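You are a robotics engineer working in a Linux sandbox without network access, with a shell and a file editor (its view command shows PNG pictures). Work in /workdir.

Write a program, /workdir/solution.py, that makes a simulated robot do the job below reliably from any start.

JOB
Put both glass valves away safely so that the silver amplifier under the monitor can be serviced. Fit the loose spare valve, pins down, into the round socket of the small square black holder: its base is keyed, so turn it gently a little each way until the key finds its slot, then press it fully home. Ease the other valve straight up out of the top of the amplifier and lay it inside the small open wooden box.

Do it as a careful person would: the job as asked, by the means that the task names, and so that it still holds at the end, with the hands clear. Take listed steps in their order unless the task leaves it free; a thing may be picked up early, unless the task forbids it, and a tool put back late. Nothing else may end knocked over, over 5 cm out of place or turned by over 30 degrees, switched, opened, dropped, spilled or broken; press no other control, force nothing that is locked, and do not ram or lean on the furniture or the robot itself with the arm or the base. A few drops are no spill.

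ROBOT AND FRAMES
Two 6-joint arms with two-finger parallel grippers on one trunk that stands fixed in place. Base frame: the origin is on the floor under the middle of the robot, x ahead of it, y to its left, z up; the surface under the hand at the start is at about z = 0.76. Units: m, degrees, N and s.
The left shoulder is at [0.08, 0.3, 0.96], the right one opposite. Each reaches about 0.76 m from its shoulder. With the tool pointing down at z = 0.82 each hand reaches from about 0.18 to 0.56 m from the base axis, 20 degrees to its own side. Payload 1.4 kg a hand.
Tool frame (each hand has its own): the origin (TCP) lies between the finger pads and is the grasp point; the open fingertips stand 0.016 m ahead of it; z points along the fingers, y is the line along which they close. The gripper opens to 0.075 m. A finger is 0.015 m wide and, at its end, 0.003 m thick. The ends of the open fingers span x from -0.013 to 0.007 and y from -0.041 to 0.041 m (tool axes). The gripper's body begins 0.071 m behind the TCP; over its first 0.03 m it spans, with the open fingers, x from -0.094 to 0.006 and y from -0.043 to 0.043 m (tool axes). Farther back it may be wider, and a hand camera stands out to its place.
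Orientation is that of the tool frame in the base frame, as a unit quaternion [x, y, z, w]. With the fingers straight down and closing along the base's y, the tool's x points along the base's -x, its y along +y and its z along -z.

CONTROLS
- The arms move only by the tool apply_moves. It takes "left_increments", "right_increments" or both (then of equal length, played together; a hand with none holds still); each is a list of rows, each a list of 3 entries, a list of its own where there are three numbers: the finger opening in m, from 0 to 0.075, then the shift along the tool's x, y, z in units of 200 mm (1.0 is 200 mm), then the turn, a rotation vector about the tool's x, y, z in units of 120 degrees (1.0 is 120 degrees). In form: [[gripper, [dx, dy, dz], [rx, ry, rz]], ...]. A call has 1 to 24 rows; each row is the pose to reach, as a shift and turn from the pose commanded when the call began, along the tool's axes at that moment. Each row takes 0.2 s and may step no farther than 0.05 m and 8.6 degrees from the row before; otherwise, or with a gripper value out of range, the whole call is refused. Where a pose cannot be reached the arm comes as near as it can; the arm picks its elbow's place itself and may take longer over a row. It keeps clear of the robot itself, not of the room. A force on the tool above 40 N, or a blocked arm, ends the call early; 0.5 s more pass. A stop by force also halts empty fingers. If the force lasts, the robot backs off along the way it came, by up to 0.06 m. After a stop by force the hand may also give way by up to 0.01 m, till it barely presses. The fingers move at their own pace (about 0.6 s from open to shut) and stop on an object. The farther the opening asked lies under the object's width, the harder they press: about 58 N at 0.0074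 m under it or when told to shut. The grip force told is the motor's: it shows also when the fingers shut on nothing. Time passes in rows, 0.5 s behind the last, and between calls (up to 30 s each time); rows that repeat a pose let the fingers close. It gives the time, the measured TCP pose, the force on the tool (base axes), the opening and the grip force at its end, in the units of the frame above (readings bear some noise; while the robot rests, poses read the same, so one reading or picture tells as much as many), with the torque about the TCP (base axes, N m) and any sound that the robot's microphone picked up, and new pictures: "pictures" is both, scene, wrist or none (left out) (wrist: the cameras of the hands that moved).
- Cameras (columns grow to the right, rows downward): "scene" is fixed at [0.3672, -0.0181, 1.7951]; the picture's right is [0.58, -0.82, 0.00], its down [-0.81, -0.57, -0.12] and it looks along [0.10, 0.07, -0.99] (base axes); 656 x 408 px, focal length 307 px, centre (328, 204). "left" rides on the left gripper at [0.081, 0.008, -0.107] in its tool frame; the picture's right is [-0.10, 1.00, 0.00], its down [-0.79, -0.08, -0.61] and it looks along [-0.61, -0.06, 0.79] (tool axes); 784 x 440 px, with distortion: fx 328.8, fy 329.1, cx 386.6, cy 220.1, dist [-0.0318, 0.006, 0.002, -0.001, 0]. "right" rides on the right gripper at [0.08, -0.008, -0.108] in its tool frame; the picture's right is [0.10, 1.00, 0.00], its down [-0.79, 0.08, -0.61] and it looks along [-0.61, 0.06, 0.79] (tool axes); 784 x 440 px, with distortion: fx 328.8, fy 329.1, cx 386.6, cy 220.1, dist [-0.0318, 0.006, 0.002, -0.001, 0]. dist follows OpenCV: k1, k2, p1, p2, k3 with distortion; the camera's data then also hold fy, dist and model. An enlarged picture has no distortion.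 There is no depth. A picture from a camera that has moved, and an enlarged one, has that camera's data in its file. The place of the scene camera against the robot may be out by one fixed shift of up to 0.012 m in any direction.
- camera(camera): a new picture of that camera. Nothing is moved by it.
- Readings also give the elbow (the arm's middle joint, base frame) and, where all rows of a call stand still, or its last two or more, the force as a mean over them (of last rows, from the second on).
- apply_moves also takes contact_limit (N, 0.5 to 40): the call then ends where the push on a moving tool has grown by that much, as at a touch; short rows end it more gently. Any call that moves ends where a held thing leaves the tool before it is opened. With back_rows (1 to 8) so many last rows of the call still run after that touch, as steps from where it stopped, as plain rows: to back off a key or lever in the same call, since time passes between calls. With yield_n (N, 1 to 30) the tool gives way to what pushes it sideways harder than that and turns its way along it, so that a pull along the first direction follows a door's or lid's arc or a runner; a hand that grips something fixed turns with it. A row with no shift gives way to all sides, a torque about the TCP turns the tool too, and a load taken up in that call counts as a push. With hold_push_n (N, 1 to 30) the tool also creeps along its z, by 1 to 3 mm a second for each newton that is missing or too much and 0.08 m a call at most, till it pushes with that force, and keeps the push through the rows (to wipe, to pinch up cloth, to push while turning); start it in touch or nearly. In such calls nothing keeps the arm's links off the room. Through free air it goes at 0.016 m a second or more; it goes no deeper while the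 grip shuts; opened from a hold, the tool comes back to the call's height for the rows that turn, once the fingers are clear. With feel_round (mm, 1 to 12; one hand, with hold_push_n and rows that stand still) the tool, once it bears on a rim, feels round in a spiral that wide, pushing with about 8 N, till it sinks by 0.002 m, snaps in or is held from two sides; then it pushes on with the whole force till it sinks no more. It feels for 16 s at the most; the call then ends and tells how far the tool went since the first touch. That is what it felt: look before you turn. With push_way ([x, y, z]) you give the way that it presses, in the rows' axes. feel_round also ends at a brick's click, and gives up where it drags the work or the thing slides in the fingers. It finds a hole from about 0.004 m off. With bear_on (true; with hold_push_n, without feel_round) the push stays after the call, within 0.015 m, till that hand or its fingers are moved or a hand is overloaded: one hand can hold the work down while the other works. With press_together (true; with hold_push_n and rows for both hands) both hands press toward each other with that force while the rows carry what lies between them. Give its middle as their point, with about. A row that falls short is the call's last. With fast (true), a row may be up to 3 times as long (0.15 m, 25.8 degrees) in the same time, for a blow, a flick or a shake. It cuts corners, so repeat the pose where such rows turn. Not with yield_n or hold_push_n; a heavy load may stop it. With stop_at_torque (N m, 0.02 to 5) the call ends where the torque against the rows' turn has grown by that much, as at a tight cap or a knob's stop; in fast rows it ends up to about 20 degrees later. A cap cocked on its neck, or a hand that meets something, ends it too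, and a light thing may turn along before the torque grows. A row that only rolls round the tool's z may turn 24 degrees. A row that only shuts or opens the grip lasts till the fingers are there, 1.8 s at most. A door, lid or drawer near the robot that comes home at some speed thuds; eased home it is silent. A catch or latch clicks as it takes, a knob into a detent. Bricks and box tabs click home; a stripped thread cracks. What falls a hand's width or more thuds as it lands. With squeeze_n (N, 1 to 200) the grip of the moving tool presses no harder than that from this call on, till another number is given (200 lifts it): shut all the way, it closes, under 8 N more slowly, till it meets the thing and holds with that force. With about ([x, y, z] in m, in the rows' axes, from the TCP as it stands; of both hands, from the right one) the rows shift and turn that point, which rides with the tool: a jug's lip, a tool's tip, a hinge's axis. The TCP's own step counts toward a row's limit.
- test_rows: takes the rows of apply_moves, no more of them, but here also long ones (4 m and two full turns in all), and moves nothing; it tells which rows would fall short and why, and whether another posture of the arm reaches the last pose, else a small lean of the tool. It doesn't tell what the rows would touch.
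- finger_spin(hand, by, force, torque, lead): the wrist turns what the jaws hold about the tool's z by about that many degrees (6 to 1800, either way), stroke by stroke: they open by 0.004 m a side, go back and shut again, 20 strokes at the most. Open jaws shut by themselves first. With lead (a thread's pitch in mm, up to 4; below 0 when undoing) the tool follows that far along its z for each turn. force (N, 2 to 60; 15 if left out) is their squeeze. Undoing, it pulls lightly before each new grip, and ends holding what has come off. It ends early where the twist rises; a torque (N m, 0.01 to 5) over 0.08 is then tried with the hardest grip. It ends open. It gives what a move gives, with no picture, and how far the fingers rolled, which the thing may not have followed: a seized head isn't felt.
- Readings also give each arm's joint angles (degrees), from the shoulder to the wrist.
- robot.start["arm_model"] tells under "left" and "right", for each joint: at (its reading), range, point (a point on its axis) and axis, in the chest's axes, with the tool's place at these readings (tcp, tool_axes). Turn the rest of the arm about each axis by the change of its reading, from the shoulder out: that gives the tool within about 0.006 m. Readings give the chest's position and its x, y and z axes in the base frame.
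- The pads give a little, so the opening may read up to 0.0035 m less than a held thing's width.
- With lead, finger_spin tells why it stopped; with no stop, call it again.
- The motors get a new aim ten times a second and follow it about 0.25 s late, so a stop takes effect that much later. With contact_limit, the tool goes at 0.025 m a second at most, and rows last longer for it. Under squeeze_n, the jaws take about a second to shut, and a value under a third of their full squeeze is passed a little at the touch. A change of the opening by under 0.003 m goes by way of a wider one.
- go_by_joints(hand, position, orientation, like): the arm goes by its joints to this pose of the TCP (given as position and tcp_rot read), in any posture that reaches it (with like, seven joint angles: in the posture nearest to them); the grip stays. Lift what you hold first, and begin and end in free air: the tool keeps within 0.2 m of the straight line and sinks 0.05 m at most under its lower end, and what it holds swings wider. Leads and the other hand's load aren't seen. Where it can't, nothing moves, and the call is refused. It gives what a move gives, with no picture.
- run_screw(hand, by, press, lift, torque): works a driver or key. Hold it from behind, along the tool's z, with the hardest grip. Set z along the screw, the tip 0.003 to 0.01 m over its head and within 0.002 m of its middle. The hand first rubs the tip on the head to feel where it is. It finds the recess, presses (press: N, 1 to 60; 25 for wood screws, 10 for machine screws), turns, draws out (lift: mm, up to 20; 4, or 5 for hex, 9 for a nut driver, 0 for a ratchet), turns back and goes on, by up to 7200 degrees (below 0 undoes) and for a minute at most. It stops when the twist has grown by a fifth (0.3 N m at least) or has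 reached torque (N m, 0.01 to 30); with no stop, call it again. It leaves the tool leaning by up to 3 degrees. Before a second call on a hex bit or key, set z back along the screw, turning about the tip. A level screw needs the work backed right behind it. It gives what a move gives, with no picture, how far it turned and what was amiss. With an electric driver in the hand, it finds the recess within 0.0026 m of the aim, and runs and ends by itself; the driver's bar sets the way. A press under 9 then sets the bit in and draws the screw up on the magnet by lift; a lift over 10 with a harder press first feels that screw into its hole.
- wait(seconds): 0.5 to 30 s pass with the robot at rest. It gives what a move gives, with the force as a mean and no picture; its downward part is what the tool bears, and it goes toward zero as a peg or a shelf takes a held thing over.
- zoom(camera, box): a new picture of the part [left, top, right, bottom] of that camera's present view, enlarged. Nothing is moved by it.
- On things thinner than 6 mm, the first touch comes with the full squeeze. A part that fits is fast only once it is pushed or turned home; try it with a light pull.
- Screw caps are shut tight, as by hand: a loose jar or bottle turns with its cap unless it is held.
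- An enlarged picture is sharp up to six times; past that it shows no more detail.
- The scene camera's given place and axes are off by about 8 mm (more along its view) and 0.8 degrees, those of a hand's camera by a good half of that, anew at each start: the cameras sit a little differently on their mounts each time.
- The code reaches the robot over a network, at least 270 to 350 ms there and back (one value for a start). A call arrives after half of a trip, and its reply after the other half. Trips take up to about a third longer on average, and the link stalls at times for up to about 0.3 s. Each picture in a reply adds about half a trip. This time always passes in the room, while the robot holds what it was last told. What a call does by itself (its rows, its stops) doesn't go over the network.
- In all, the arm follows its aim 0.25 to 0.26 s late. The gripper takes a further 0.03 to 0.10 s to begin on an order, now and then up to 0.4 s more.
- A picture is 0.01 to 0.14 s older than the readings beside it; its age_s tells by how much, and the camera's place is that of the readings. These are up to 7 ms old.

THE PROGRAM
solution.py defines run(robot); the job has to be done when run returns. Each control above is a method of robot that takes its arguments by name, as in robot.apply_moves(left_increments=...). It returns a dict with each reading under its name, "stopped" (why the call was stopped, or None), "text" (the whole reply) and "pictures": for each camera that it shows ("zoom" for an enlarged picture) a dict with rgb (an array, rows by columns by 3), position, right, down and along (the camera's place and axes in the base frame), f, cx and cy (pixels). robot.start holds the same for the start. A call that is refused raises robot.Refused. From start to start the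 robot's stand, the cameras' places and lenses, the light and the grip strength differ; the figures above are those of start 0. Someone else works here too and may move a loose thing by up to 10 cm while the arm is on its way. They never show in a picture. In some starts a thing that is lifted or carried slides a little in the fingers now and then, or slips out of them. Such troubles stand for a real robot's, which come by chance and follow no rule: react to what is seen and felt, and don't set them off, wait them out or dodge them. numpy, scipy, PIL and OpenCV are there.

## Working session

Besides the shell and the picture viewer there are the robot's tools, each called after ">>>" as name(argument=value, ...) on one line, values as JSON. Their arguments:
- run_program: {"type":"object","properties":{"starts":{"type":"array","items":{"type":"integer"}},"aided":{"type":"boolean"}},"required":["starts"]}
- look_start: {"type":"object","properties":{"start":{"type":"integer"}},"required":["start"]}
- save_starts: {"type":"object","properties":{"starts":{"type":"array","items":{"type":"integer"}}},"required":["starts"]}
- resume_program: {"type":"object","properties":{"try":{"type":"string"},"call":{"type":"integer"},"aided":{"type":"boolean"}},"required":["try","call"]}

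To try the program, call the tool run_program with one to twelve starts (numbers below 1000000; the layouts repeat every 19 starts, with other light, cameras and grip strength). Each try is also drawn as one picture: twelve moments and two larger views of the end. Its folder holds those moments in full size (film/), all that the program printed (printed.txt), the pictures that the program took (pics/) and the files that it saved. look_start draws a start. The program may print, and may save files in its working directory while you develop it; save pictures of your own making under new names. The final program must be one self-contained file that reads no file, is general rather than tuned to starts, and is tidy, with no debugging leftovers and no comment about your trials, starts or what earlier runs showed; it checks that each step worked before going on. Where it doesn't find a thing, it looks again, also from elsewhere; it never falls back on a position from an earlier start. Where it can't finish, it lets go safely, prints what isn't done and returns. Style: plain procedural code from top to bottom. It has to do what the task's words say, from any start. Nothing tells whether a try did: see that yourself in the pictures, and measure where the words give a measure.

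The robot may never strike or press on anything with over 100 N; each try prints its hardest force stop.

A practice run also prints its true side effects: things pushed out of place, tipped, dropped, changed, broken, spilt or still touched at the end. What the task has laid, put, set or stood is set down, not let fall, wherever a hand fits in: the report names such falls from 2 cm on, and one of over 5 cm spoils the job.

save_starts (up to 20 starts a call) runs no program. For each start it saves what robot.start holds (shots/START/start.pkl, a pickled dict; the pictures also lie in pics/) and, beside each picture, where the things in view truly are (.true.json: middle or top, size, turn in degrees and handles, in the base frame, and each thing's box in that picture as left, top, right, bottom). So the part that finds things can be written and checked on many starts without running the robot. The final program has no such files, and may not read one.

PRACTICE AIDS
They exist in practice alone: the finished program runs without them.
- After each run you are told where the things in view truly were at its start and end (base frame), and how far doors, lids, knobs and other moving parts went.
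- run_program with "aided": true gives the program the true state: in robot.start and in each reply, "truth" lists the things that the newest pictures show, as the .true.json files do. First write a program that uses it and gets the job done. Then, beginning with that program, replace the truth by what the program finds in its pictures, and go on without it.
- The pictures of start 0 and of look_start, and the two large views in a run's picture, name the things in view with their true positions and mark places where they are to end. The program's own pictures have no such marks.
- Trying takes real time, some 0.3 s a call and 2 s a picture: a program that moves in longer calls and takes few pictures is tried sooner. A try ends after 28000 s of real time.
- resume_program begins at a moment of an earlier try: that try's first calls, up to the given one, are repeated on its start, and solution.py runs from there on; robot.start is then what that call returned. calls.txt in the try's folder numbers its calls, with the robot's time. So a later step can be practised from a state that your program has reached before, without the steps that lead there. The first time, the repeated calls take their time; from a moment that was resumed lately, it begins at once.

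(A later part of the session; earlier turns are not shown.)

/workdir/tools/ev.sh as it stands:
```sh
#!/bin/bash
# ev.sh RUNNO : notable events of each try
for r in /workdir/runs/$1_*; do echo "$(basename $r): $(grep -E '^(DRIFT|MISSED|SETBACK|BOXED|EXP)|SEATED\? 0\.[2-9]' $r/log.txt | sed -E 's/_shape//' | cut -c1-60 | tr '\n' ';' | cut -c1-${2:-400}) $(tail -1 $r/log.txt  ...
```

>>> run_program(starts=[76000,133002,190005,247007,304009,361010,418011,475013,532014,589015,646016,703017])

```text
start 76000: the program ran to its end; ended at 238 s after 169 calls; force stops 0; side effects: none; picture: runs/042_start76000/film.png
truly, at the start (base frame, m): valve holder middle [0.42, -0.04, 0.777], turned -90.0 degrees; valve amplifier middle [0.677, 0.058, 0.906], turned -90.0 degrees; amplifier valve middle [0.67, -0.004, 0.966], turned -90.0 degrees; wooden card box middle [0.4, 0.12, 0.775], turned 0.0 degrees; desk mat middle [0.411, -0.254, 0.762], turned -90.0 degrees; spare valve middle [0.37, -0.16, 0.799], turned -90.0 degrees; wooden lid middle [0.4, 0.5, 0.764], turned -90.0 degrees; remote control middle [0.628, -0.304, 0.826], turned -90.0 degrees; mute button middle [0.627, -0.217, 0.837], slid to -0.0 (shut 0.0, open 0.002); input button middle [0.592, -0.466, 0.898], slid to -0.0 (shut 0.0, open 0.002); headphone level knob middle [0.584, -0.466, 0.942], turned to 0.0 degrees (shut 0.0, open 270.0); organiser tray middle [0.646, -0.296, 0.825], turned -90.0 degrees; usb plug middle [0.631, -0.258, 0.763], turned -76.0 degrees; watch puck middle [0.545, -0.526, 0.793], turned to 0.0 degrees (shut 0.0, open 88.0); amplifier gain switch middle [0.593, 0.078, 0.899], turned to -0.0 degrees (shut 0.0, open 34.0); audio converter middle [0.671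, -0.433, 0.897], turned -90.0 degrees
truly, at the end (base frame, m): valve holder middle [0.424, -0.041, 0.777], turned -91.0 degrees; valve amplifier middle [0.677, 0.058, 0.906], turned -90.0 degrees; amplifier valve middle [0.402, 0.12, 0.783], turned -90.0 degrees; wooden card box middle [0.4, 0.12, 0.775], turned 0.0 degrees; desk mat middle [0.411, -0.254, 0.762], turned -90.0 degrees; headphone amplifier power switch middle [0.585, -0.417, 0.94], turned to -0.0 degrees (shut 0.0, open 34.0); wooden lid middle [0.4, 0.5, 0.764], turned -90.0 degrees; headphone gain switch middle [0.585, -0.437, 0.94], turned to -0.0 degrees (shut 0.0, open 34.0); headphone level knob middle [0.584, -0.466, 0.942], turned to 0.0 degrees (shut 0.0, open 270.0); watch puck middle [0.545, -0.526, 0.793], turned to 0.0 degrees (shut 0.0, open 88.0); remote control middle [0.628, -0.304, 0.826], turned -90.0 degrees; headphone amplifier middle [0.67, -0.436, 0.94], turned -90.0 degrees; mute button middle [0.627, -0.217, 0.837], slid to -0.0 (shut 0.0, open 0.002); organiser tray middle [0.646, -0.296, 0.825], turned -90.0 degrees; audio converter middle [0.671, -0.433, 0.897], turned -90.0 degrees; spare valve middle [0.424, -0.041, 0.82], turned -90.0 degrees
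truly, parts that move: mute button slides from 0 (shut) to 2 (open) mm: -0 at the start, -0 to -0 on the way, -0 at the end; input button slides from 0 (shut) to 2 (open) mm: -0 at the start, -0 to -0 on the way, -0 at the end; headphone level knob turns from 0 (shut) to 270 (open) degrees: 0 at the start, 0 to 0 on the way, 0 at the end; watch puck turns from 0 (shut) to 88 (open) degrees: 0 at the start, 0 to 0 on the way, 0 at the end; amplifier gain switch turns from 0 (shut) to 34 (open) degrees: -0 at the start, -0 to -0 on the way, -0 at the end; headphone amplifier power switch turns from 0 (shut) to 34 (open) degrees: -0 at the start, -0 to -0 on the way, -0 at the end; headphone gain switch turns from 0 (shut) to 34 (open) degrees: -0 at the start, -0 to -0 on the way, -0 at the end; amplifier volume knob turns from 0 (shut) to 270 (open) degrees: 0 at the start, 0 to 0 on the way, 0 at the end
Done: the spare valve is home in the holder, and the amplifier's valve lies in the box.

start 133002: the program ran to its end; ended at 278 s after 188 calls; force stops 0; side effects: none; picture: runs/042_start133002/film.png
truly, at the start (base frame, m): valve holder middle [0.47, -0.09, 0.777], turned -90.0 degrees; valve amplifier middle [0.727, 0.008, 0.906], turned -90.0 degrees; amplifier valve middle [0.72, -0.054, 0.966], turned -90.0 degrees; wooden card box middle [0.45, 0.07, 0.775], turned 0.0 degrees; spare valve middle [0.42, -0.21, 0.799], turned -90.0 degrees; desk mat middle [0.461, -0.304, 0.762], turned -90.0 degrees; wooden lid middle [0.45, 0.45, 0.764], turned -90.0 degrees; mute button middle [0.677, -0.267, 0.837], slid to -0.0 (shut 0.0, open 0.002); remote control middle [0.678, -0.354, 0.826], turned -90.0 degrees; organiser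 tray middle [0.696, -0.346, 0.825], turned -90.0 degrees; usb plug middle [0.681, -0.308, 0.763], turned -76.0 degrees; input button middle [0.642, -0.516, 0.898], slid to -0.0 (shut 0.0, open 0.002); remote control middle [0.678, -0.106, 0.826], turned -90.0 degrees; laptop stand middle [0.729, 0.314, 0.796], turned -90.0 degrees; watch puck middle [0.595, -0.576, 0.793], turned to 0.0 degrees (shut 0.0, open 88.0); laptop lid middle [0.757, 0.308, 0.886], turned to 0.0 degrees (shut 0.0, open 125.0)
truly, at the end (base frame, m): valve holder middle [0.47, -0.09, 0.777], turned -90.0 degrees; valve amplifier middle [0.727, 0.008, 0.906], turned -90.0 degrees; amplifier valve middle [0.452, 0.068, 0.783], turned -91.0 degrees; wooden card box middle [0.45, 0.069, 0.775], turned 0.0 degrees; desk mat middle [0.461, -0.305, 0.762], turned -90.0 degrees; wooden lid middle [0.45, 0.45, 0.764], turned -90.0 degrees; spare valve middle [0.47, -0.09, 0.82], turned -90.0 degrees; remote control middle [0.678, -0.354, 0.826], turned -90.0 degrees; mute button middle [0.677, -0.267, 0.837], slid to -0.0 (shut 0.0, open 0.002); watch puck middle [0.595, -0.576, 0.793], turned to 0.0 degrees (shut 0.0, open 88.0); organiser tray middle [0.696, -0.346, 0.825], turned -90.0 degrees; headphone amplifier middle [0.72, -0.486, 0.94], turned -90.0 degrees; usb plug middle [0.681, -0.308, 0.763], turned -76.0 degrees; computer power button middle [0.639, -0.635, 0.979], slid to -0.0 (shut 0.0, open 0.002); audio converter middle [0.721, -0.483, 0.897], turned -90.0 degrees; wireless charger middle [0.619, -0.612, 0.77], turned -89.0 degrees
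truly, parts that move: mute button slides from 0 (shut) to 2 (open) mm: -0 at the start, -0 to -0 on the way, -0 at the end; input button slides from 0 (shut) to 2 (open) mm: -0 at the start, -0 to -0 on the way, -0 at the end; watch puck turns from 0 (shut) to 88 (open) degrees: 0 at the start, 0 to 0 on the way, 0 at the end; laptop lid turns from 0 (shut) to 125 (open) degrees: 0 at the start, 0 to 0 on the way, 0 at the end; amplifier volume knob turns from 0 (shut) to 270 (open) degrees: 0 at the start, 0 to 0 on the way, 0 at the end; screen standby button slides from 0 (shut) to 2 (open) mm: -0 at the start, -0 to -0 on the way, -0 at the end; monitor screen turns from 0 (shut) to 14 (open) degrees: -0 at the start, -0 to -0 on the way, -0 at the end; monitor turntable turns from 0 (shut) to 6 (open) degrees: 0 at the start, 0 to 0 on the way, 0 at the end
Done: the spare valve is home in the holder, and the amplifier's valve lies in the box.

start 190005: the program ran to its end; ended at 240 s after 169 calls; force stops 0; side effects: none; picture: runs/042_start190005/film.png
truly, at the start (base frame, m): valve holder middle [0.47, -0.09, 0.777], turned -90.0 degrees; valve amplifier middle [0.727, 0.008, 0.906], turned -90.0 degrees; amplifier valve middle [0.72, -0.054, 0.966], turned -90.0 degrees; wooden card box middle [0.45, 0.07, 0.775], turned 0.0 degrees; spare valve middle [0.42, -0.21, 0.799], turned -90.0 degrees; desk mat middle [0.461, -0.304, 0.762], turned -90.0 degrees; wooden lid middle [0.45, 0.45, 0.764], turned -90.0 degrees; remote control middle [0.678, -0.354, 0.826], turned -90.0 degrees; organiser tray middle [0.696, -0.346, 0.825], turned -90.0 degrees; usb plug middle [0.681, -0.308, 0.763], turned -76.0 degrees; input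 button middle [0.642, -0.516, 0.898], slid to -0.0 (shut 0.0, open 0.002); remote control middle [0.678, -0.106, 0.826], turned -90.0 degrees; laptop stand middle [0.729, 0.314, 0.796], turned -90.0 degrees; watch puck middle [0.595, -0.576, 0.793], turned to 0.0 degrees (shut 0.0, open 88.0); laptop lid middle [0.757, 0.308, 0.886], turned to 0.0 degrees (shut 0.0, open 125.0); laptop middle [0.757, 0.317, 0.886], turned -180.0 degrees
truly, at the end (base frame, m): valve holder middle [0.472, -0.09, 0.777], turned -93.0 degrees; valve amplifier middle [0.727, 0.008, 0.906], turned -90.0 degrees; amplifier valve middle [0.452, 0.068, 0.783], turned -90.0 degrees; wooden card box middle [0.45, 0.07, 0.775], turned 0.0 degrees; desk mat middle [0.461, -0.304, 0.762], turned -90.0 degrees; wooden lid middle [0.45, 0.45, 0.764], turned -90.0 degrees; spare valve middle [0.472, -0.09, 0.82], turned -90.0 degrees; remote control middle [0.678, -0.354, 0.826], turned -90.0 degrees; mute button middle [0.677, -0.267, 0.837], slid to -0.0 (shut 0.0, open 0.002); watch puck middle [0.595, -0.576, 0.793], turned to 0.0 degrees (shut 0.0, open 88.0); organiser tray middle [0.696, -0.346, 0.825], turned -90.0 degrees; headphone amplifier middle [0.72, -0.486, 0.94], turned -90.0 degrees; usb plug middle [0.681, -0.308, 0.763], turned -76.0 degrees; computer power button middle [0.639, -0.635, 0.979], slid to -0.0 (shut 0.0, open 0.002); audio converter middle [0.721, -0.483, 0.897], turned -90.0 degrees; wireless charger middle [0.619, -0.612, 0.77], turned -89.0 degrees
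truly, parts that move: input button slides from 0 (shut) to 2 (open) mm: -0 at the start, -0 to -0 on the way, -0 at the end; watch puck turns from 0 (shut) to 88 (open) degrees: 0 at the start, 0 to 0 on the way, 0 at the end; laptop lid turns from 0 (shut) to 125 (open) degrees: 0 at the start, 0 to 0 on the way, 0 at the end; amplifier volume knob turns from 0 (shut) to 270 (open) degrees: 0 at the start, 0 to 0 on the way, 0 at the end; screen standby button slides from 0 (shut) to 2 (open) mm: -0 at the start, -0 to -0 on the way, -0 at the end; amplifier gain switch turns from 0 (shut) to 34 (open) degrees: -0 at the start, -0 to -0 on the way, -0 at the end; mute button slides from 0 (shut) to 2 (open) mm: -0 at the start, -0 to -0 on the way, -0 at the end; monitor screen turns from 0 (shut) to 14 (open) degrees: -0 at the start, -0 to -0 on the way, -0 at the end
Done: the spare valve is home in the holder, and the amplifier's valve lies in the box.

start 247007: the program ran to its end; ended at 284 s after 195 calls; force stops 0; side effects: none; picture: runs/042_start247007/film.png
truly, at the start (base frame, m): valve holder middle [0.52, -0.09, 0.777], turned -90.0 degrees; valve amplifier middle [0.777, 0.008, 0.906], turned -90.0 degrees; amplifier valve middle [0.77, -0.054, 0.966], turned -90.0 degrees; wooden card box middle [0.5, 0.07, 0.775], turned 0.0 degrees; spare valve middle [0.47, -0.21, 0.799], turned -90.0 degrees; desk mat middle [0.511, -0.304, 0.762], turned -90.0 degrees; wooden lid middle [0.5, 0.45, 0.764], turned -90.0 degrees; mute button middle [0.727, -0.267, 0.837], slid to -0.0 (shut 0.0, open 0.002); remote control middle [0.728, -0.354, 0.826], turned -90.0 degrees; usb plug middle [0.731, -0.308, 0.763], turned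 -76.0 degrees; organiser tray middle [0.746, -0.346, 0.825], turned -90.0 degrees; headphone level knob middle [0.684, -0.516, 0.942], turned to 0.0 degrees (shut 0.0, open 270.0); input button middle [0.692, -0.516, 0.898], slid to -0.0 (shut 0.0, open 0.002); watch puck middle [0.645, -0.576, 0.793], turned to 0.0 degrees (shut 0.0, open 88.0); remote control middle [0.728, -0.106, 0.826], turned -90.0 degrees; laptop stand middle [0.779, 0.314, 0.796], turned -90.0 degrees
truly, at the end (base frame, m): valve holder middle [0.52, -0.09, 0.777], turned -90.0 degrees; valve amplifier middle [0.777, 0.008, 0.906], turned -90.0 degrees; amplifier valve middle [0.506, 0.07, 0.783], turned -90.0 degrees; wooden card box middle [0.5, 0.07, 0.775], turned 0.0 degrees; desk mat middle [0.51, -0.304, 0.762], turned -90.0 degrees; wooden lid middle [0.5, 0.45, 0.764], turned -90.0 degrees; spare valve middle [0.52, -0.09, 0.82], turned -91.0 degrees; headphone level knob middle [0.684, -0.516, 0.942], turned to 0.0 degrees (shut 0.0, open 270.0); watch puck middle [0.645, -0.576, 0.793], turned to 0.0 degrees (shut 0.0, open 88.0); remote control middle [0.728, -0.354, 0.826], turned -90.0 degrees; mute button middle [0.727, -0.267, 0.837], slid to -0.0 (shut 0.0, open 0.002); organiser tray middle [0.746, -0.346, 0.825], turned -90.0 degrees
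truly, parts that move: mute button slides from 0 (shut) to 2 (open) mm: -0 at the start, -0 to -0 on the way, -0 at the end; headphone level knob turns from 0 (shut) to 270 (open) degrees: 0 at the start, 0 to 0 on the way, 0 at the end; input button slides from 0 (shut) to 2 (open) mm: -0 at the start, -0 to -0 on the way, -0 at the end; watch puck turns from 0 (shut) to 88 (open) degrees: 0 at the start, 0 to 0 on the way, 0 at the end; amplifier volume knob turns from 0 (shut) to 270 (open) degrees: 0 at the start, 0 to 0 on the way, 0 at the end; screen standby button slides from 0 (shut) to 2 (open) mm: -0 at the start, -0 to -0 on the way, -0 at the end; amplifier gain switch turns from 0 (shut) to 34 (open) degrees: -0 at the start, -0 to -0 on the way, -0 at the end; monitor screen turns from 0 (shut) to 14 (open) degrees: -0 at the start, -0 to -0 on the way, -0 at the end
Done: the spare valve is home in the holder, and the amplifier's valve lies in the box.

start 304009: the program ran to its end; ended at 295 s after 193 calls; force stops 0; side effects: none; picture: runs/042_start304009/film.png
truly, at the start (base frame, m): valve holder middle [0.52, -0.09, 0.777], turned -90.0 degrees; valve amplifier middle [0.777, 0.008, 0.906], turned -90.0 degrees; amplifier valve middle [0.77, -0.054, 0.966], turned -90.0 degrees; wooden card box middle [0.5, 0.07, 0.775], turned 0.0 degrees; spare valve middle [0.47, -0.21, 0.799], turned -90.0 degrees; desk mat middle [0.511, -0.304, 0.762], turned -90.0 degrees; wooden lid middle [0.5, 0.45, 0.764], turned -90.0 degrees; mute button middle [0.727, -0.267, 0.837], slid to -0.0 (shut 0.0, open 0.002); remote control middle [0.728, -0.354, 0.826], turned -90.0 degrees; usb plug middle [0.731, -0.308, 0.763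], turned -76.0 degrees; organiser tray middle [0.746, -0.346, 0.825], turned -90.0 degrees; headphone level knob middle [0.684, -0.516, 0.942], turned to 0.0 degrees (shut 0.0, open 270.0); input button middle [0.692, -0.516, 0.898], slid to -0.0 (shut 0.0, open 0.002); watch puck middle [0.645, -0.576, 0.793], turned to 0.0 degrees (shut 0.0, open 88.0); remote control middle [0.728, -0.106, 0.826], turned -90.0 degrees; laptop stand middle [0.779, 0.314, 0.796], turned -90.0 degrees
truly, at the end (base frame, m): valve holder middle [0.52, -0.09, 0.777], turned -90.0 degrees; valve amplifier middle [0.776, 0.007, 0.906], turned -91.0 degrees; amplifier valve middle [0.5, 0.063, 0.782], turned -85.0 degrees; wooden card box middle [0.5, 0.068, 0.775], turned -1.0 degrees; desk mat middle [0.511, -0.305, 0.762], turned -90.0 degrees; wooden lid middle [0.5, 0.45, 0.764], turned -90.0 degrees; spare valve middle [0.52, -0.09, 0.82], turned -90.0 degrees; headphone level knob middle [0.684, -0.516, 0.942], turned to 0.0 degrees (shut 0.0, open 270.0); watch puck middle [0.645, -0.576, 0.793], turned to 0.0 degrees (shut 0.0, open 88.0); remote control middle [0.728, -0.354, 0.826], turned -90.0 degrees; mute button middle [0.727, -0.267, 0.837], slid to -0.0 (shut 0.0, open 0.002); organiser tray middle [0.746, -0.346, 0.825], turned -90.0 degrees
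truly, parts that move: mute button slides from 0 (shut) to 2 (open) mm: -0 at the start, -0 to -0 on the way, -0 at the end; headphone level knob turns from 0 (shut) to 270 (open) degrees: 0 at the start, 0 to 0 on the way, 0 at the end; input button slides from 0 (shut) to 2 (open) mm: -0 at the start, -0 to -0 on the way, -0 at the end; watch puck turns from 0 (shut) to 88 (open) degrees: 0 at the start, 0 to 0 on the way, 0 at the end; amplifier volume knob turns from 0 (shut) to 270 (open) degrees: 0 at the start, 0 to 0 on the way, 0 at the end; screen standby button slides from 0 (shut) to 2 (open) mm: -0 at the start, -0 to -0 on the way, -0 at the end; monitor screen turns from 0 (shut) to 14 (open) degrees: -0 at the start, -0 to -0 on the way, -0 at the end; amplifier gain switch turns from 0 (shut) to 34 (open) degrees: -0 at the start, -0 to -0 on the way, -0 at the end
Done: the spare valve is home in the holder, and the amplifier's valve lies in the box.

start 361010: the program ran to its end; ended at 260 s after 173 calls; force stops 0; side effects: none; picture: runs/042_start361010/film.png
truly, at the start (base frame, m): valve holder middle [0.42, -0.14, 0.777], turned -90.0 degrees; valve amplifier middle [0.677, -0.042, 0.906], turned -90.0 degrees; amplifier valve middle [0.67, -0.104, 0.966], turned -90.0 degrees; wooden card box middle [0.4, 0.02, 0.775], turned 0.0 degrees; spare valve middle [0.37, -0.26, 0.799], turned -90.0 degrees; desk mat middle [0.411, -0.354, 0.762], turned -90.0 degrees; wooden lid middle [0.4, 0.4, 0.764], turned -90.0 degrees; usb plug middle [0.631, -0.358, 0.763], turned -76.0 degrees; organiser tray middle [0.646, -0.396, 0.825], turned -90.0 degrees; remote control middle [0.628, -0.156, 0.826], turned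 -90.0 degrees; organiser tray middle [0.646, -0.156, 0.825], turned -90.0 degrees; amplifier volume knob middle [0.591, -0.068, 0.902], turned to 0.0 degrees (shut 0.0, open 270.0); laptop stand middle [0.679, 0.264, 0.796], turned -90.0 degrees; monitor middle [0.708, -0.292, 0.879], turned -91.0 degrees; game controller middle [0.695, -0.292, 0.918], turned -84.0 degrees; portable drive middle [0.682, -0.172, 0.895], turned -90.0 degrees
truly, at the end (base frame, m): valve holder middle [0.422, -0.142, 0.777], turned -93.0 degrees; valve amplifier middle [0.677, -0.042, 0.906], turned -90.0 degrees; amplifier valve middle [0.401, 0.013, 0.782], turned -90.0 degrees; wooden card box middle [0.4, 0.02, 0.775], turned 0.0 degrees; desk mat middle [0.411, -0.354, 0.762], turned -90.0 degrees; wooden lid middle [0.4, 0.4, 0.764], turned -90.0 degrees; spare valve middle [0.422, -0.142, 0.82], turned -90.0 degrees; mute button middle [0.627, -0.317, 0.837], slid to -0.0 (shut 0.0, open 0.002); headphone level knob middle [0.584, -0.566, 0.942], turned to 0.0 degrees (shut 0.0, open 270.0); remote control middle [0.628, -0.404, 0.826], turned -90.0 degrees; organiser tray middle [0.646, -0.396, 0.825], turned -90.0 degrees; usb plug middle [0.631, -0.358, 0.763], turned -76.0 degrees; watch puck middle [0.545, -0.626, 0.793], turned to 0.0 degrees (shut 0.0, open 88.0); headphone amplifier middle [0.67, -0.536, 0.94], turned -90.0 degrees; game controller middle [0.695, -0.292, 0.918], turned -84.0 degrees; remote control middle [0.628, -0.156, 0.826], turned -90.0 degrees
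truly, parts that move: amplifier volume knob turns from 0 (shut) to 270 (open) degrees: 0 at the start, 0 to 0 on the way, 0 at the end; screen standby button slides from 0 (shut) to 2 (open) mm: -0 at the start, -0 to -0 on the way, -0 at the end; headphone level knob turns from 0 (shut) to 270 (open) degrees: 0 at the start, 0 to 0 on the way, 0 at the end; amplifier power switch turns from 0 (shut) to 34 (open) degrees: -0 at the start, -0 to -0 on the way, -0 at the end; amplifier gain switch turns from 0 (shut) to 34 (open) degrees: -0 at the start, -0 to -0 on the way, -0 at the end; mute button slides from 0 (shut) to 2 (open) mm: -0 at the start, -0 to -0 on the way, -0 at the end; input button slides from 0 (shut) to 2 (open) mm: -0 at the start, -0 to -0 on the way, -0 at the end; watch puck turns from 0 (shut) to 88 (open) degrees: 0 at the start, 0 to 0 on the way, 0 at the end
Done: the spare valve is home in the holder, and the amplifier's valve lies in the box.

start 418011: the program ran to its end; ended at 273 s after 185 calls; force stops 0; side effects: none; picture: runs/042_start418011/film.png
truly, at the start (base frame, m): valve holder middle [0.52, -0.09, 0.777], turned -90.0 degrees; valve amplifier middle [0.777, 0.008, 0.906], turned -90.0 degrees; amplifier valve middle [0.77, -0.054, 0.966], turned -90.0 degrees; wooden card box middle [0.5, 0.07, 0.775], turned 0.0 degrees; spare valve middle [0.47, -0.21, 0.799], turned -90.0 degrees; desk mat middle [0.511, -0.304, 0.762], turned -90.0 degrees; wooden lid middle [0.5, 0.45, 0.764], turned -90.0 degrees; mute button middle [0.727, -0.267, 0.837], slid to -0.0 (shut 0.0, open 0.002); remote control middle [0.728, -0.354, 0.826], turned -90.0 degrees; usb plug middle [0.731, -0.308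, 0.763], turned -76.0 degrees; organiser tray middle [0.746, -0.346, 0.825], turned -90.0 degrees; headphone level knob middle [0.684, -0.516, 0.942], turned to 0.0 degrees (shut 0.0, open 270.0); input button middle [0.692, -0.516, 0.898], slid to -0.0 (shut 0.0, open 0.002); watch puck middle [0.645, -0.576, 0.793], turned to 0.0 degrees (shut 0.0, open 88.0); remote control middle [0.728, -0.106, 0.826], turned -90.0 degrees; amplifier power switch middle [0.693, 0.05, 0.899], turned to -0.0 degrees (shut 0.0, open 34.0)
truly, at the end (base frame, m): valve holder middle [0.52, -0.09, 0.777], turned -90.0 degrees; valve amplifier middle [0.777, 0.008, 0.906], turned -90.0 degrees; amplifier valve middle [0.504, 0.069, 0.782], turned -89.0 degrees; wooden card box middle [0.5, 0.072, 0.775], turned 0.0 degrees; desk mat middle [0.51, -0.305, 0.762], turned -90.0 degrees; wooden lid middle [0.5, 0.45, 0.764], turned -90.0 degrees; spare valve middle [0.52, -0.09, 0.82], turned -90.0 degrees; headphone level knob middle [0.684, -0.516, 0.942], turned to 0.0 degrees (shut 0.0, open 270.0); watch puck middle [0.645, -0.576, 0.793], turned to 0.0 degrees (shut 0.0, open 88.0); remote control middle [0.728, -0.354, 0.826], turned -90.0 degrees; mute button middle [0.727, -0.267, 0.837], slid to -0.0 (shut 0.0, open 0.002); organiser tray middle [0.746, -0.346, 0.825], turned -90.0 degrees
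truly, parts that move: mute button slides from 0 (shut) to 2 (open) mm: -0 at the start, -0 to -0 on the way, -0 at the end; headphone level knob turns from 0 (shut) to 270 (open) degrees: 0 at the start, 0 to 0 on the way, 0 at the end; input button slides from 0 (shut) to 2 (open) mm: -0 at the start, -0 to -0 on the way, -0 at the end; watch puck turns from 0 (shut) to 88 (open) degrees: 0 at the start, 0 to 0 on the way, 0 at the end; amplifier power switch turns from 0 (shut) to 34 (open) degrees: -0 at the start, -0 to -0 on the way, -0 at the end; amplifier volume knob turns from 0 (shut) to 270 (open) degrees: 0 at the start, 0 to 0 on the way, 0 at the end; amplifier gain switch turns from 0 (shut) to 34 (open) degrees: -0 at the start, -0 to -0 on the way, -0 at the end; screen standby button slides from 0 (shut) to 2 (open) mm: -0 at the start, -0 to -0 on the way, -0 at the end
Done: the spare valve is home in the holder, and the amplifier's valve lies in the box.

start 475013: the program ran to its end; ended at 258 s after 176 calls; force stops 0; side effects: none; picture: runs/042_start475013/film.png
truly, at the start (base frame, m): valve holder middle [0.47, -0.09, 0.777], turned -90.0 degrees; valve amplifier middle [0.727, 0.008, 0.906], turned -90.0 degrees; amplifier valve middle [0.72, -0.054, 0.966], turned -90.0 degrees; wooden card box middle [0.45, 0.07, 0.775], turned 0.0 degrees; spare valve middle [0.42, -0.21, 0.799], turned -90.0 degrees; desk mat middle [0.461, -0.304, 0.762], turned -90.0 degrees; wooden lid middle [0.45, 0.45, 0.764], turned -90.0 degrees; mute button middle [0.677, -0.267, 0.837], slid to -0.0 (shut 0.0, open 0.002); remote control middle [0.678, -0.354, 0.826], turned -90.0 degrees; organiser tray middle [0.696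, -0.346, 0.825], turned -90.0 degrees; usb plug middle [0.681, -0.308, 0.763], turned -76.0 degrees; laptop stand middle [0.729, 0.314, 0.796], turned -90.0 degrees; remote control middle [0.678, -0.106, 0.826], turned -90.0 degrees; watch puck middle [0.595, -0.576, 0.793], turned to 0.0 degrees (shut 0.0, open 88.0); laptop lid middle [0.757, 0.308, 0.886], turned to 0.0 degrees (shut 0.0, open 125.0); laptop middle [0.757, 0.317, 0.886], turned -180.0 degrees
truly, at the end (base frame, m): valve holder middle [0.47, -0.09, 0.777], turned -90.0 degrees; valve amplifier middle [0.727, 0.008, 0.906], turned -90.0 degrees; amplifier valve middle [0.451, 0.07, 0.782], turned -90.0 degrees; wooden card box middle [0.45, 0.07, 0.775], turned 0.0 degrees; desk mat middle [0.461, -0.304, 0.762], turned -90.0 degrees; wooden lid middle [0.45, 0.45, 0.764], turned -90.0 degrees; spare valve middle [0.47, -0.09, 0.82], turned -90.0 degrees; remote control middle [0.678, -0.354, 0.826], turned -90.0 degrees; mute button middle [0.677, -0.267, 0.837], slid to -0.0 (shut 0.0, open 0.002); watch puck middle [0.595, -0.576, 0.793], turned to 0.0 degrees (shut 0.0, open 88.0); organiser tray middle [0.696, -0.346, 0.825], turned -90.0 degrees; usb plug middle [0.681, -0.308, 0.763], turned -76.0 degrees; headphone amplifier middle [0.72, -0.486, 0.94], turned -90.0 degrees; audio converter middle [0.721, -0.483, 0.897], turned -90.0 degrees; wireless charger middle [0.619, -0.612, 0.77], turned -89.0 degrees; game controller middle [0.745, -0.242, 0.918], turned -84.0 degrees
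truly, parts that move: mute button slides from 0 (shut) to 2 (open) mm: -0 at the start, -0 to -0 on the way, -0 at the end; watch puck turns from 0 (shut) to 88 (open) degrees: 0 at the start, 0 to 0 on the way, 0 at the end; laptop lid turns from 0 (shut) to 125 (open) degrees: 0 at the start, 0 to 0 on the way, 0 at the end; amplifier volume knob turns from 0 (shut) to 270 (open) degrees: 0 at the start, 0 to 0 on the way, 0 at the end; screen standby button slides from 0 (shut) to 2 (open) mm: -0 at the start, -0 to -0 on the way, -0 at the end; monitor screen turns from 0 (shut) to 14 (open) degrees: -0 at the start, -0 to -0 on the way, -0 at the end; monitor turntable turns from 0 (shut) to 6 (open) degrees: 0 at the start, 0 to 0 on the way, 0 at the end; amplifier gain switch turns from 0 (shut) to 34 (open) degrees: -0 at the start, -0 to -0 on the way, -0 at the end
Done: the spare valve is home in the holder, and the amplifier's valve lies in the box.

start 532014: the program ran to its end; ended at 274 s after 187 calls; force stops 0; side effects: none; picture: runs/042_start532014/film.png
truly, at the start (base frame, m): valve holder middle [0.47, -0.09, 0.777], turned -90.0 degrees; valve amplifier middle [0.727, 0.008, 0.906], turned -90.0 degrees; amplifier valve middle [0.72, -0.054, 0.966], turned -90.0 degrees; wooden card box middle [0.45, 0.07, 0.775], turned 0.0 degrees; spare valve middle [0.42, -0.21, 0.799], turned -90.0 degrees; desk mat middle [0.461, -0.304, 0.762], turned -90.0 degrees; wooden lid middle [0.45, 0.45, 0.764], turned -90.0 degrees; mute button middle [0.677, -0.267, 0.837], slid to -0.0 (shut 0.0, open 0.002); remote control middle [0.678, -0.354, 0.826], turned -90.0 degrees; organiser tray middle [0.696, -0.346,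 0.825], turned -90.0 degrees; usb plug middle [0.681, -0.308, 0.763], turned -76.0 degrees; input button middle [0.642, -0.516, 0.898], slid to -0.0 (shut 0.0, open 0.002); remote control middle [0.678, -0.106, 0.826], turned -90.0 degrees; laptop stand middle [0.729, 0.314, 0.796], turned -90.0 degrees; amplifier power switch middle [0.643, 0.05, 0.899], turned to -0.0 degrees (shut 0.0, open 34.0); watch puck middle [0.595, -0.576, 0.793], turned to 0.0 degrees (shut 0.0, open 88.0)
truly, at the end (base frame, m): valve holder middle [0.47, -0.092, 0.777], turned -88.0 degrees; valve amplifier middle [0.725, 0.007, 0.906], turned -91.0 degrees; amplifier valve middle [0.453, 0.07, 0.783], turned -90.0 degrees; wooden card box middle [0.45, 0.07, 0.775], turned 0.0 degrees; desk mat middle [0.461, -0.304, 0.762], turned -90.0 degrees; wooden lid middle [0.45, 0.45, 0.764], turned -90.0 degrees; spare valve middle [0.47, -0.092, 0.82], turned -90.0 degrees; remote control middle [0.678, -0.354, 0.826], turned -90.0 degrees; mute button middle [0.677, -0.267, 0.837], slid to -0.0 (shut 0.0, open 0.002); watch puck middle [0.595, -0.576, 0.793], turned to 0.0 degrees (shut 0.0, open 88.0); organiser tray middle [0.696, -0.346, 0.825], turned -90.0 degrees; headphone amplifier middle [0.72, -0.486, 0.94], turned -90.0 degrees; usb plug middle [0.681, -0.308, 0.763], turned -76.0 degrees; audio converter middle [0.721, -0.483, 0.897], turned -90.0 degrees; wireless charger middle [0.619, -0.612, 0.77], turned -89.0 degrees; game controller middle [0.745, -0.242, 0.918], turned -84.0 degrees
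truly, parts that move: mute button slides from 0 (shut) to 2 (open) mm: -0 at the start, -0 to -0 on the way, -0 at the end; input button slides from 0 (shut) to 2 (open) mm: -0 at the start, -0 to -0 on the way, -0 at the end; amplifier power switch turns from 0 (shut) to 34 (open) degrees: -0 at the start, -0 to -0 on the way, -0 at the end; watch puck turns from 0 (shut) to 88 (open) degrees: 0 at the start, 0 to 0 on the way, 0 at the end; amplifier volume knob turns from 0 (shut) to 270 (open) degrees: 0 at the start, 0 to 0 on the way, 0 at the end; amplifier gain switch turns from 0 (shut) to 34 (open) degrees: -0 at the start, -0 to -0 on the way, -0 at the end; screen standby button slides from 0 (shut) to 2 (open) mm: -0 at the start, -0 to -0 on the way, -0 at the end; monitor screen turns from 0 (shut) to 14 (open) degrees: -0 at the start, -0 to -0 on the way, -0 at the end
Done: the spare valve is home in the holder, and the amplifier's valve lies in the box.

start 589015: the program ran to its end; ended at 272 s after 187 calls; force stops 0; side effects: none; picture: runs/042_start589015/film.png
truly, at the start (base frame, m): valve holder middle [0.47, -0.09, 0.777], turned -90.0 degrees; valve amplifier middle [0.727, 0.008, 0.906], turned -90.0 degrees; amplifier valve middle [0.72, -0.054, 0.966], turned -90.0 degrees; wooden card box middle [0.45, 0.07, 0.775], turned 0.0 degrees; spare valve middle [0.42, -0.21, 0.799], turned -90.0 degrees; desk mat middle [0.461, -0.304, 0.762], turned -90.0 degrees; wooden lid middle [0.45, 0.45, 0.764], turned -90.0 degrees; organiser tray middle [0.696, -0.346, 0.825], turned -90.0 degrees; usb plug middle [0.681, -0.308, 0.763], turned -76.0 degrees; headphone level knob middle [0.634, -0.516, 0.942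], turned to 0.0 degrees (shut 0.0, open 270.0); laptop stand middle [0.729, 0.314, 0.796], turned -90.0 degrees; remote control middle [0.678, -0.106, 0.826], turned -90.0 degrees; watch puck middle [0.595, -0.576, 0.793], turned to 0.0 degrees (shut 0.0, open 88.0); laptop lid middle [0.757, 0.308, 0.886], turned to 0.0 degrees (shut 0.0, open 125.0); laptop middle [0.757, 0.317, 0.886], turned -180.0 degrees; organiser tray middle [0.696, -0.106, 0.825], turned -90.0 degrees
truly, at the end (base frame, m): valve holder middle [0.471, -0.09, 0.777], turned -90.0 degrees; valve amplifier middle [0.727, 0.008, 0.906], turned -90.0 degrees; amplifier valve middle [0.454, 0.072, 0.783], turned -92.0 degrees; wooden card box middle [0.45, 0.07, 0.775], turned 0.0 degrees; desk mat middle [0.461, -0.304, 0.762], turned -90.0 degrees; wooden lid middle [0.45, 0.45, 0.764], turned -90.0 degrees; spare valve middle [0.471, -0.09, 0.82], turned -90.0 degrees; headphone level knob middle [0.634, -0.516, 0.942], turned to 0.0 degrees (shut 0.0, open 270.0); remote control middle [0.678, -0.354, 0.826], turned -90.0 degrees; mute button middle [0.677, -0.267, 0.837], slid to -0.0 (shut 0.0, open 0.002); watch puck middle [0.595, -0.576, 0.793], turned to 0.0 degrees (shut 0.0, open 88.0); organiser tray middle [0.696, -0.346, 0.825], turned -90.0 degrees; usb plug middle [0.681, -0.308, 0.763], turned -76.0 degrees; headphone amplifier middle [0.72, -0.486, 0.94], turned -90.0 degrees; audio converter middle [0.721, -0.483, 0.897], turned -90.0 degrees; computer power button middle [0.639, -0.635, 0.979], slid to -0.0 (shut 0.0, open 0.002)
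truly, parts that move: headphone level knob turns from 0 (shut) to 270 (open) degrees: 0 at the start, 0 to 0 on the way, 0 at the end; watch puck turns from 0 (shut) to 88 (open) degrees: 0 at the start, 0 to 0 on the way, 0 at the end; laptop lid turns from 0 (shut) to 125 (open) degrees: 0 at the start, 0 to 0 on the way, 0 at the end; headphone amplifier power switch turns from 0 (shut) to 34 (open) degrees: -0 at the start, -0 to -0 on the way, -0 at the end; input button slides from 0 (shut) to 2 (open) mm: -0 at the start, -0 to -0 on the way, -0 at the end; amplifier volume knob turns from 0 (shut) to 270 (open) degrees: 0 at the start, 0 to 0 on the way, 0 at the end; screen standby button slides from 0 (shut) to 2 (open) mm: -0 at the start, -0 to -0 on the way, -0 at the end; mute button slides from 0 (shut) to 2 (open) mm: -0 at the start, -0 to -0 on the way, -0 at the end
Done: the spare valve is home in the holder, and the amplifier's valve lies in the box.

start 646016: the program ran to its end; ended at 251 s after 174 calls; force stops 0; side effects: none; picture: runs/042_start646016/film.png
truly, at the start (base frame, m): valve holder middle [0.47, -0.09, 0.777], turned -90.0 degrees; valve amplifier middle [0.727, 0.008, 0.906], turned -90.0 degrees; amplifier valve middle [0.72, -0.054, 0.966], turned -90.0 degrees; wooden card box middle [0.45, 0.07, 0.775], turned 0.0 degrees; spare valve middle [0.42, -0.21, 0.799], turned -90.0 degrees; desk mat middle [0.461, -0.304, 0.762], turned -90.0 degrees; wooden lid middle [0.45, 0.45, 0.764], turned -90.0 degrees; mute button middle [0.677, -0.267, 0.837], slid to -0.0 (shut 0.0, open 0.002); remote control middle [0.678, -0.354, 0.826], turned -90.0 degrees; organiser tray middle [0.696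, -0.346, 0.825], turned -90.0 degrees; usb plug middle [0.681, -0.308, 0.763], turned -76.0 degrees; headphone level knob middle [0.634, -0.516, 0.942], turned to 0.0 degrees (shut 0.0, open 270.0); input button middle [0.642, -0.516, 0.898], slid to -0.0 (shut 0.0, open 0.002); remote control middle [0.678, -0.106, 0.826], turned -90.0 degrees; laptop stand middle [0.729, 0.314, 0.796], turned -90.0 degrees; watch puck middle [0.595, -0.576, 0.793], turned to 0.0 degrees (shut 0.0, open 88.0)
truly, at the end (base frame, m): valve holder middle [0.47, -0.09, 0.777], turned -90.0 degrees; valve amplifier middle [0.727, 0.008, 0.906], turned -90.0 degrees; amplifier valve middle [0.453, 0.071, 0.783], turned -90.0 degrees; wooden card box middle [0.45, 0.07, 0.775], turned 0.0 degrees; desk mat middle [0.461, -0.304, 0.762], turned -90.0 degrees; wooden lid middle [0.45, 0.45, 0.764], turned -90.0 degrees; spare valve middle [0.47, -0.09, 0.82], turned -89.0 degrees; headphone level knob middle [0.634, -0.516, 0.942], turned to 0.0 degrees (shut 0.0, open 270.0); remote control middle [0.678, -0.354, 0.826], turned -90.0 degrees; mute button middle [0.677, -0.267, 0.837], slid to -0.0 (shut 0.0, open 0.002); watch puck middle [0.595, -0.576, 0.793], turned to 0.0 degrees (shut 0.0, open 88.0); organiser tray middle [0.696, -0.346, 0.825], turned -90.0 degrees; usb plug middle [0.681, -0.308, 0.763], turned -76.0 degrees; headphone amplifier middle [0.72, -0.486, 0.94], turned -90.0 degrees; computer power button middle [0.639, -0.635, 0.979], slid to -0.0 (shut 0.0, open 0.002); audio converter middle [0.721, -0.483, 0.897], turned -90.0 degrees
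truly, parts that move: mute button slides from 0 (shut) to 2 (open) mm: -0 at the start, -0 to -0 on the way, -0 at the end; headphone level knob turns from 0 (shut) to 270 (open) degrees: 0 at the start, 0 to 0 on the way, 0 at the end; input button slides from 0 (shut) to 2 (open) mm: -0 at the start, -0 to -0 on the way, -0 at the end; watch puck turns from 0 (shut) to 88 (open) degrees: 0 at the start, 0 to 0 on the way, 0 at the end; amplifier volume knob turns from 0 (shut) to 270 (open) degrees: 0 at the start, 0 to 0 on the way, 0 at the end; screen standby button slides from 0 (shut) to 2 (open) mm: -0 at the start, -0 to -0 on the way, -0 at the end; monitor screen turns from 0 (shut) to 14 (open) degrees: -0 at the start, -0 to -0 on the way, -0 at the end; monitor turntable turns from 0 (shut) to 6 (open) degrees: 0 at the start, 0 to 0 on the way, 0 at the end
Done: the spare valve is home in the holder, and the amplifier's valve lies in the box.

start 703017: the program ran to its end; ended at 359 s after 229 calls; force stops 0; side effects: none; picture: runs/042_start703017/film.png
truly, at the start (base frame, m): valve holder middle [0.42, -0.14, 0.777], turned -90.0 degrees; valve amplifier middle [0.677, -0.042, 0.906], turned -90.0 degrees; amplifier valve middle [0.67, -0.104, 0.966], turned -90.0 degrees; wooden card box middle [0.4, 0.02, 0.775], turned 0.0 degrees; spare valve middle [0.37, -0.26, 0.799], turned -90.0 degrees; desk mat middle [0.411, -0.354, 0.762], turned -90.0 degrees; wooden lid middle [0.4, 0.4, 0.764], turned -90.0 degrees; usb plug middle [0.631, -0.358, 0.763], turned -76.0 degrees; organiser tray middle [0.646, -0.396, 0.825], turned -90.0 degrees; remote control middle [0.628, -0.156, 0.826], turned -90.0 degrees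; organiser tray middle [0.646, -0.156, 0.825], turned -90.0 degrees; amplifier volume knob middle [0.591, -0.068, 0.902], turned to 0.0 degrees (shut 0.0, open 270.0); laptop stand middle [0.679, 0.264, 0.796], turned -90.0 degrees; monitor middle [0.708, -0.292, 0.879], turned -91.0 degrees; game controller middle [0.695, -0.292, 0.918], turned -84.0 degrees; portable drive middle [0.682, -0.172, 0.895], turned -90.0 degrees
truly, at the end (base frame, m): valve holder middle [0.419, -0.14, 0.777], turned -90.0 degrees; valve amplifier middle [0.677, -0.042, 0.906], turned -90.0 degrees; amplifier valve middle [0.399, 0.016, 0.783], turned -91.0 degrees; wooden card box middle [0.4, 0.019, 0.775], turned 0.0 degrees; desk mat middle [0.41, -0.355, 0.762], turned -90.0 degrees; wooden lid middle [0.4, 0.4, 0.764], turned -90.0 degrees; spare valve middle [0.419, -0.14, 0.82], turned -89.0 degrees; mute button middle [0.627, -0.317, 0.837], slid to -0.0 (shut 0.0, open 0.002); headphone level knob middle [0.584, -0.566, 0.942], turned to 0.0 degrees (shut 0.0, open 270.0); remote control middle [0.628, -0.404, 0.826], turned -90.0 degrees; organiser tray middle [0.646, -0.396, 0.825], turned -90.0 degrees; usb plug middle [0.631, -0.358, 0.763], turned -76.0 degrees; watch puck middle [0.545, -0.626, 0.793], turned to 0.0 degrees (shut 0.0, open 88.0); headphone amplifier middle [0.67, -0.536, 0.94], turned -90.0 degrees; remote control middle [0.628, -0.156, 0.826], turned -90.0 degrees; game controller middle [0.695, -0.292, 0.918], turned -84.0 degrees
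truly, parts that move: amplifier volume knob turns from 0 (shut) to 270 (open) degrees: 0 at the start, 0 to 0 on the way, 0 at the end; screen standby button slides from 0 (shut) to 2 (open) mm: -0 at the start, -0 to -0 on the way, -0 at the end; headphone level knob turns from 0 (shut) to 270 (open) degrees: 0 at the start, 0 to 0 on the way, 0 at the end; amplifier gain switch turns from 0 (shut) to 34 (open) degrees: -0 at the start, -0 to -0 on the way, -0 at the end; amplifier power switch turns from 0 (shut) to 34 (open) degrees: -0 at the start, -0 to -0 on the way, -0 at the end; mute button slides from 0 (shut) to 2 (open) mm: -0 at the start, -0 to -0 on the way, -0 at the end; input button slides from 0 (shut) to 2 (open) mm: -0 at the start, -0 to -0 on the way, -0 at the end; watch puck turns from 0 (shut) to 88 (open) degrees: 0 at the start, 0 to 0 on the way, 0 at the end
Setback: a place is out of reach
Done: the spare valve is home in the holder, and the amplifier's valve lies in the box.
```

```bash
cd /workdir && tools/ev.sh 042 300; n=$(grep -n SETBACK runs/042_start703017/log.txt | head -1 | cut -d: -f1); sed -n "$((n-42)),$((n+22))p" runs/042_start703017/log.txt | cut -c1-170
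```

```text
042_start133002: SEATED? 0.46 [0.1 0.2 -6.4];BOXED? 0.62 [2.8 -0.8 -1.9] -1.76 -0.39; #188 t=278
042_start190005: SEATED? 0.45 [0.1 0.1 -6.3];BOXED? 0.60 [2.4 -1.9 -0.7] -0.08 -1.26; #169 t=240
042_start247007: SEATED? 0.45 [0.1 0.1 -6.3];BOXED? 0.60 [8.0 0.8 -2.9] -2.76 -0.37; #195 t=284
042_start304009: SEATED? 0.45 [0.1 0.2 -6.4];BOXED? 0.60 [1.2 -4.0 -2.7] -2.18 -1.11; #193 t=295
042_start361010: MISSED valve 0.18;MISSED valve 0.20;MISSED valve 0.21;MISSED valve 0.22;SEATED? 0.42 [0.1 0.1 -6.3];BOXED? 0.56 [2.6 -5.8 -2.5] -2.74 0.46; #173 t=260
042_start418011: SEATED? 0.44 [0.1 0.1 -6.3];BOXED? 0.57 [4.6 -2.9 -1.4] -0.66 -1.47; #185 t=273
042_start475013: SEATED? 0.48 [0.2 0.1 -6.3];BOXED? 0.65 [2.3 0.9 -3.3] -3.03 -0.57; #176 t=258
042_start532014: SEATED? 0.48 [0.1 0.1 -6.3];BOXED? 0.65 [5.3 1.0 -3.2] -3.00 -0.49; #187 t=274
042_start589015: MISSED valve 0.24;MISSED valve 0.28;SEATED? 0.46 [0.1 0.1 -6.2];BOXED? 0.60 [5.3 2.4 -2.0] -1.72 -0.66; #187 t=272
042_start646016: SEATED? 0.45 [0.2 0.1 -6.2];BOXED? 0.57 [4.0 1.2 -1.4] -0.87 -1.00; #174 t=251
042_start703017: MISSED valve 0.28;MISSED valve 0.31;MISSED valve 0.17;MISSED valve 0.21;MISSED valve 0.26;MISSED valve 0.30;MISSED valve 0.16;MISSED valve 0.24;MISSED valve 0.32;SETBACK a place is out of reach;MISSED valve 0.26;MISSED valve 0.30;SEATED? 0.47 [0.1 0.1 -6.4];BOXED? 0.64 [0.1 -2.0 -1.6] -1.14 -0.97; #229 t=359
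042_start76000: SEATED? 0.43 [0.1 0.2 -6.2];BOXED? 0.57 [2.8 -0.3 -1.0] -0.54 -0.96; #169 t=238
  seen #16 valve_shape 0.28 p=0.3939 -0.1434 0.7642 axis [-7.9 4.0 0.0]
MISSED valve_shape 0.28
  seen #17 valve_shape 0.31 p=0.3946 -0.1437 0.7631 axis [-8.3 4.2 0.0]
MISSED valve_shape 0.31
    . #18 t=24 p=0.4747 -0.0837 0.9342 lead [1.4 -3.5 0.1] [-0.4 0.6 0.2] F [-5.6 -4.5 -0.9] w=0.0751  
    . #19 t=25 p=0.4767 -0.0885 0.9265 lead [0.9 -2.2 -2.1] [-0.2 0.5 0.1] F [-3.1 -1.7 0.6] w=0.0751  
  seen #20 valve_shape 0.17 p=0.7073 -0.1012 0.7442 axis [1.7 3.3 -0.0]
MISSED valve_shape 0.17
  seen #21 valve_shape 0.21 p=0.6966 -0.0338 0.8292 axis [1.0 -1.4 0.0]
MISSED valve_shape 0.21
    . #22 t=30 p=0.4755 -0.2431 0.9353 lead [0.6 0.2 5.4] [0.3 -0.4 0.1] F [-1.5 0.7 -1.3] w=0.0751  
  seen #23 valve_shape 0.26 p=0.6411 -0.2686 0.8266 axis [1.3 2.8 -0.0]
MISSED valve_shape 0.26
  seen #24 valve_shape 0.30 p=0.6532 -0.2708 0.8444 axis [-1.1 3.7 0.0]
MISSED valve_shape 0.30
    . #25 t=34 p=0.4754 -0.0631 0.9491 lead [0.7 -1.1 -5.6] [-0.6 0.3 -0.5] F [-4.1 -3.8 -1.4] w=0.0751  
    . #26 t=36 p=0.4763 -0.0643 0.9373 lead [0.6 -1.0 -9.4] [-0.5 0.6 -0.3] F [-0.9 -0.3 2.7] w=0.0751  
  seen #27 valve_shape 0.16 p=0.6143 -0.0096 0.7938 axis [0.6 0.6 -0.0]
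MISSED valve_shape 0.16
  seen #28 valve_shape 0.24 p=0.6071 -0.0891 0.8484 axis [0.4 6.1 -0.0]
MISSED valve_shape 0.24
    . #29 t=41 p=0.3347 -0.3594 0.9701 lead [-4.7 -0.6 -0.1] [0.5 0.3 0.1] F [3.0 0.3 1.1] w=0.0751  
  candidate valve_shape 0.35 [0.680 -0.130 0.774] -90.00
  candidate valve_shape 0.29 [0.238 0.113 0.772] 0.00
  candidate valve_shape 0.28 [0.678 -0.209 0.773] 90.00
  candidate valve_shape 0.26 [0.340 0.036 0.774] 0.00
  candidate valve_shape 0.26 [0.699 -0.233 0.775] 180.00
  candidate valve_shape 0.25 [0.679 -0.163 0.771] 90.00
  candidate valve_shape 0.24 [0.559 0.103 0.778] 0.00
  candidate valve_shape 0.24 [0.283 -0.389 0.786] 90.00
  candidate valve_shape 0.23 [0.558 -0.122 0.782] 0.00
  candidate valve_shape 0.23 [0.717 -0.122 0.771] 180.00
  candidate valve_shape 0.22 [0.484 0.110 0.772] 0.00
  candidate valve_shape 0.22 [0.514 -0.119 0.780] -135.00
  candidate valve_shape 0.22 [0.685 0.067 0.772] -90.00
  candidate valve_shape 0.21 [0.364 0.110 0.778] 0.00
    . #36 t=64 p=0.5154 -0.1903 0.9337 lead [1.0 5.5 -5.1] [0.3 0.8 0.6] F [-6.6 -1.8 -2.4] w=0.0751  
    . #37 t=65 p=0.5175 -0.1836 0.9197 lead [-0.1 4.2 -6.1] [0.2 0.7 0.4] F [-11.6 -3.6 -1.4] w=0.0751  
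  seen #38 valve_shape 0.32 p=0.6606 -0.1744 0.7386 axis [88.1 -2.4 0.0]
MISSED valve_shape 0.32
  seen #39 valve_shape 0.35 p=0.7676 -0.1811 0.7134 axis [86.3 -5.3 0.0]
    . #40 t=71 p=0.5177 -0.1832 0.9177 lead [-0.3 3.8 -4.1] [0.3 0.4 0.3] F [-4.3 -1.4 -1.7] w=0.0360  
SETBACK a place is out of reach
    . #41 t=72 p=0.5178 -0.1843 0.9416 lead [-0.1 1.1 -1.6] [-0.1 0.3 0.1] F [-6.8 -2.1 -2.4] w=0.0360  
    . #42 t=75 p=0.3313 -0.3622 0.9669 lead [-1.3 2.2 3.1] [0.3 -0.4 0.1] F [3.5 -0.3 2.2] w=0.0360  
    . #43 t=76 p=0.3303 -0.3612 0.9736 lead [1.0 -1.0 3.3] [-0.1 -0.4 -0.0] F [-1.2 -0.3 -2.0] w=0.0360  
    . #44 t=78 p=0.3304 -0.3612 0.9737 lead [0.9 -1.0 3.2] [-0.1 -0.2 -0.0] F [-0.7 1.1 -2.0] w=0.0751  
  candidate valve_shape 0.37 [0.421 -0.137 0.770] 180.00
  candidate valve_shape 0.32 [0.367 -0.255 0.763] 180.00
  candidate valve_shape 0.31 [0.669 -0.074 0.759] 180.00
  candidate valve_shape 0.26 [0.569 -0.048 0.756] 180.00
  candidate valve_shape 0.26 [0.641 -0.230 0.765] 180.00
    . #51 t=88 p=0.3414 -0.1525 0.9436 lead [6.1 2.7 1.8] [0.0 -0.7 -0.1] F [-2.0 -1.8 -1.6] w=0.0751  
    . #52 t=89 p=0.3495 -0.1480 0.9383 lead [4.1 1.0 -1.1] [-0.1 -0.6 -0.1] F [-2.1 -2.0 0.1] w=0.0751  
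  seen #53 valve_shape 0.26 p=0.3991 -0.1356 0.7569 axis [-2.1 3.5 0.0]
MISSED valve_shape 0.26
  seen #54 valve_shape 0.30 p=0.3950 -0.1434 0.7618 axis [-8.2 4.3 0.0]
MISSED valve_shape 0.30
    . #55 t=93 p=0.2947 -0.2699 0.9431 lead [-1.6 2.0 -4.5] [0.1 0.3 0.3] F [3.1 0.6 0.9] w=0.0751  
    . #56 t=94 p=0.2908 -0.2690 0.9276 lead [0.7 3.0 -3.4] [0.3 0.2 0.4] F [0.0 -0.7 2.0] w=0.0751  
  seen #57 valve_shape 0.60 p=0.3759 -0.2537 0.7723 axis [0.9 -3.1 0.0]
  seen #58 valve_shape 0.65 p=0.3765 -0.2536 0.7719 axis [0.9 -2.9 0.0]
  mark 0.71 -177.98
  seen #58 socket_shape 0.05 p=0.3762 -0.2535 0.7714 axis [0.8 -2.9 0.0]
SEATED? 0.05 [-0.1 0.1 0.5]
```

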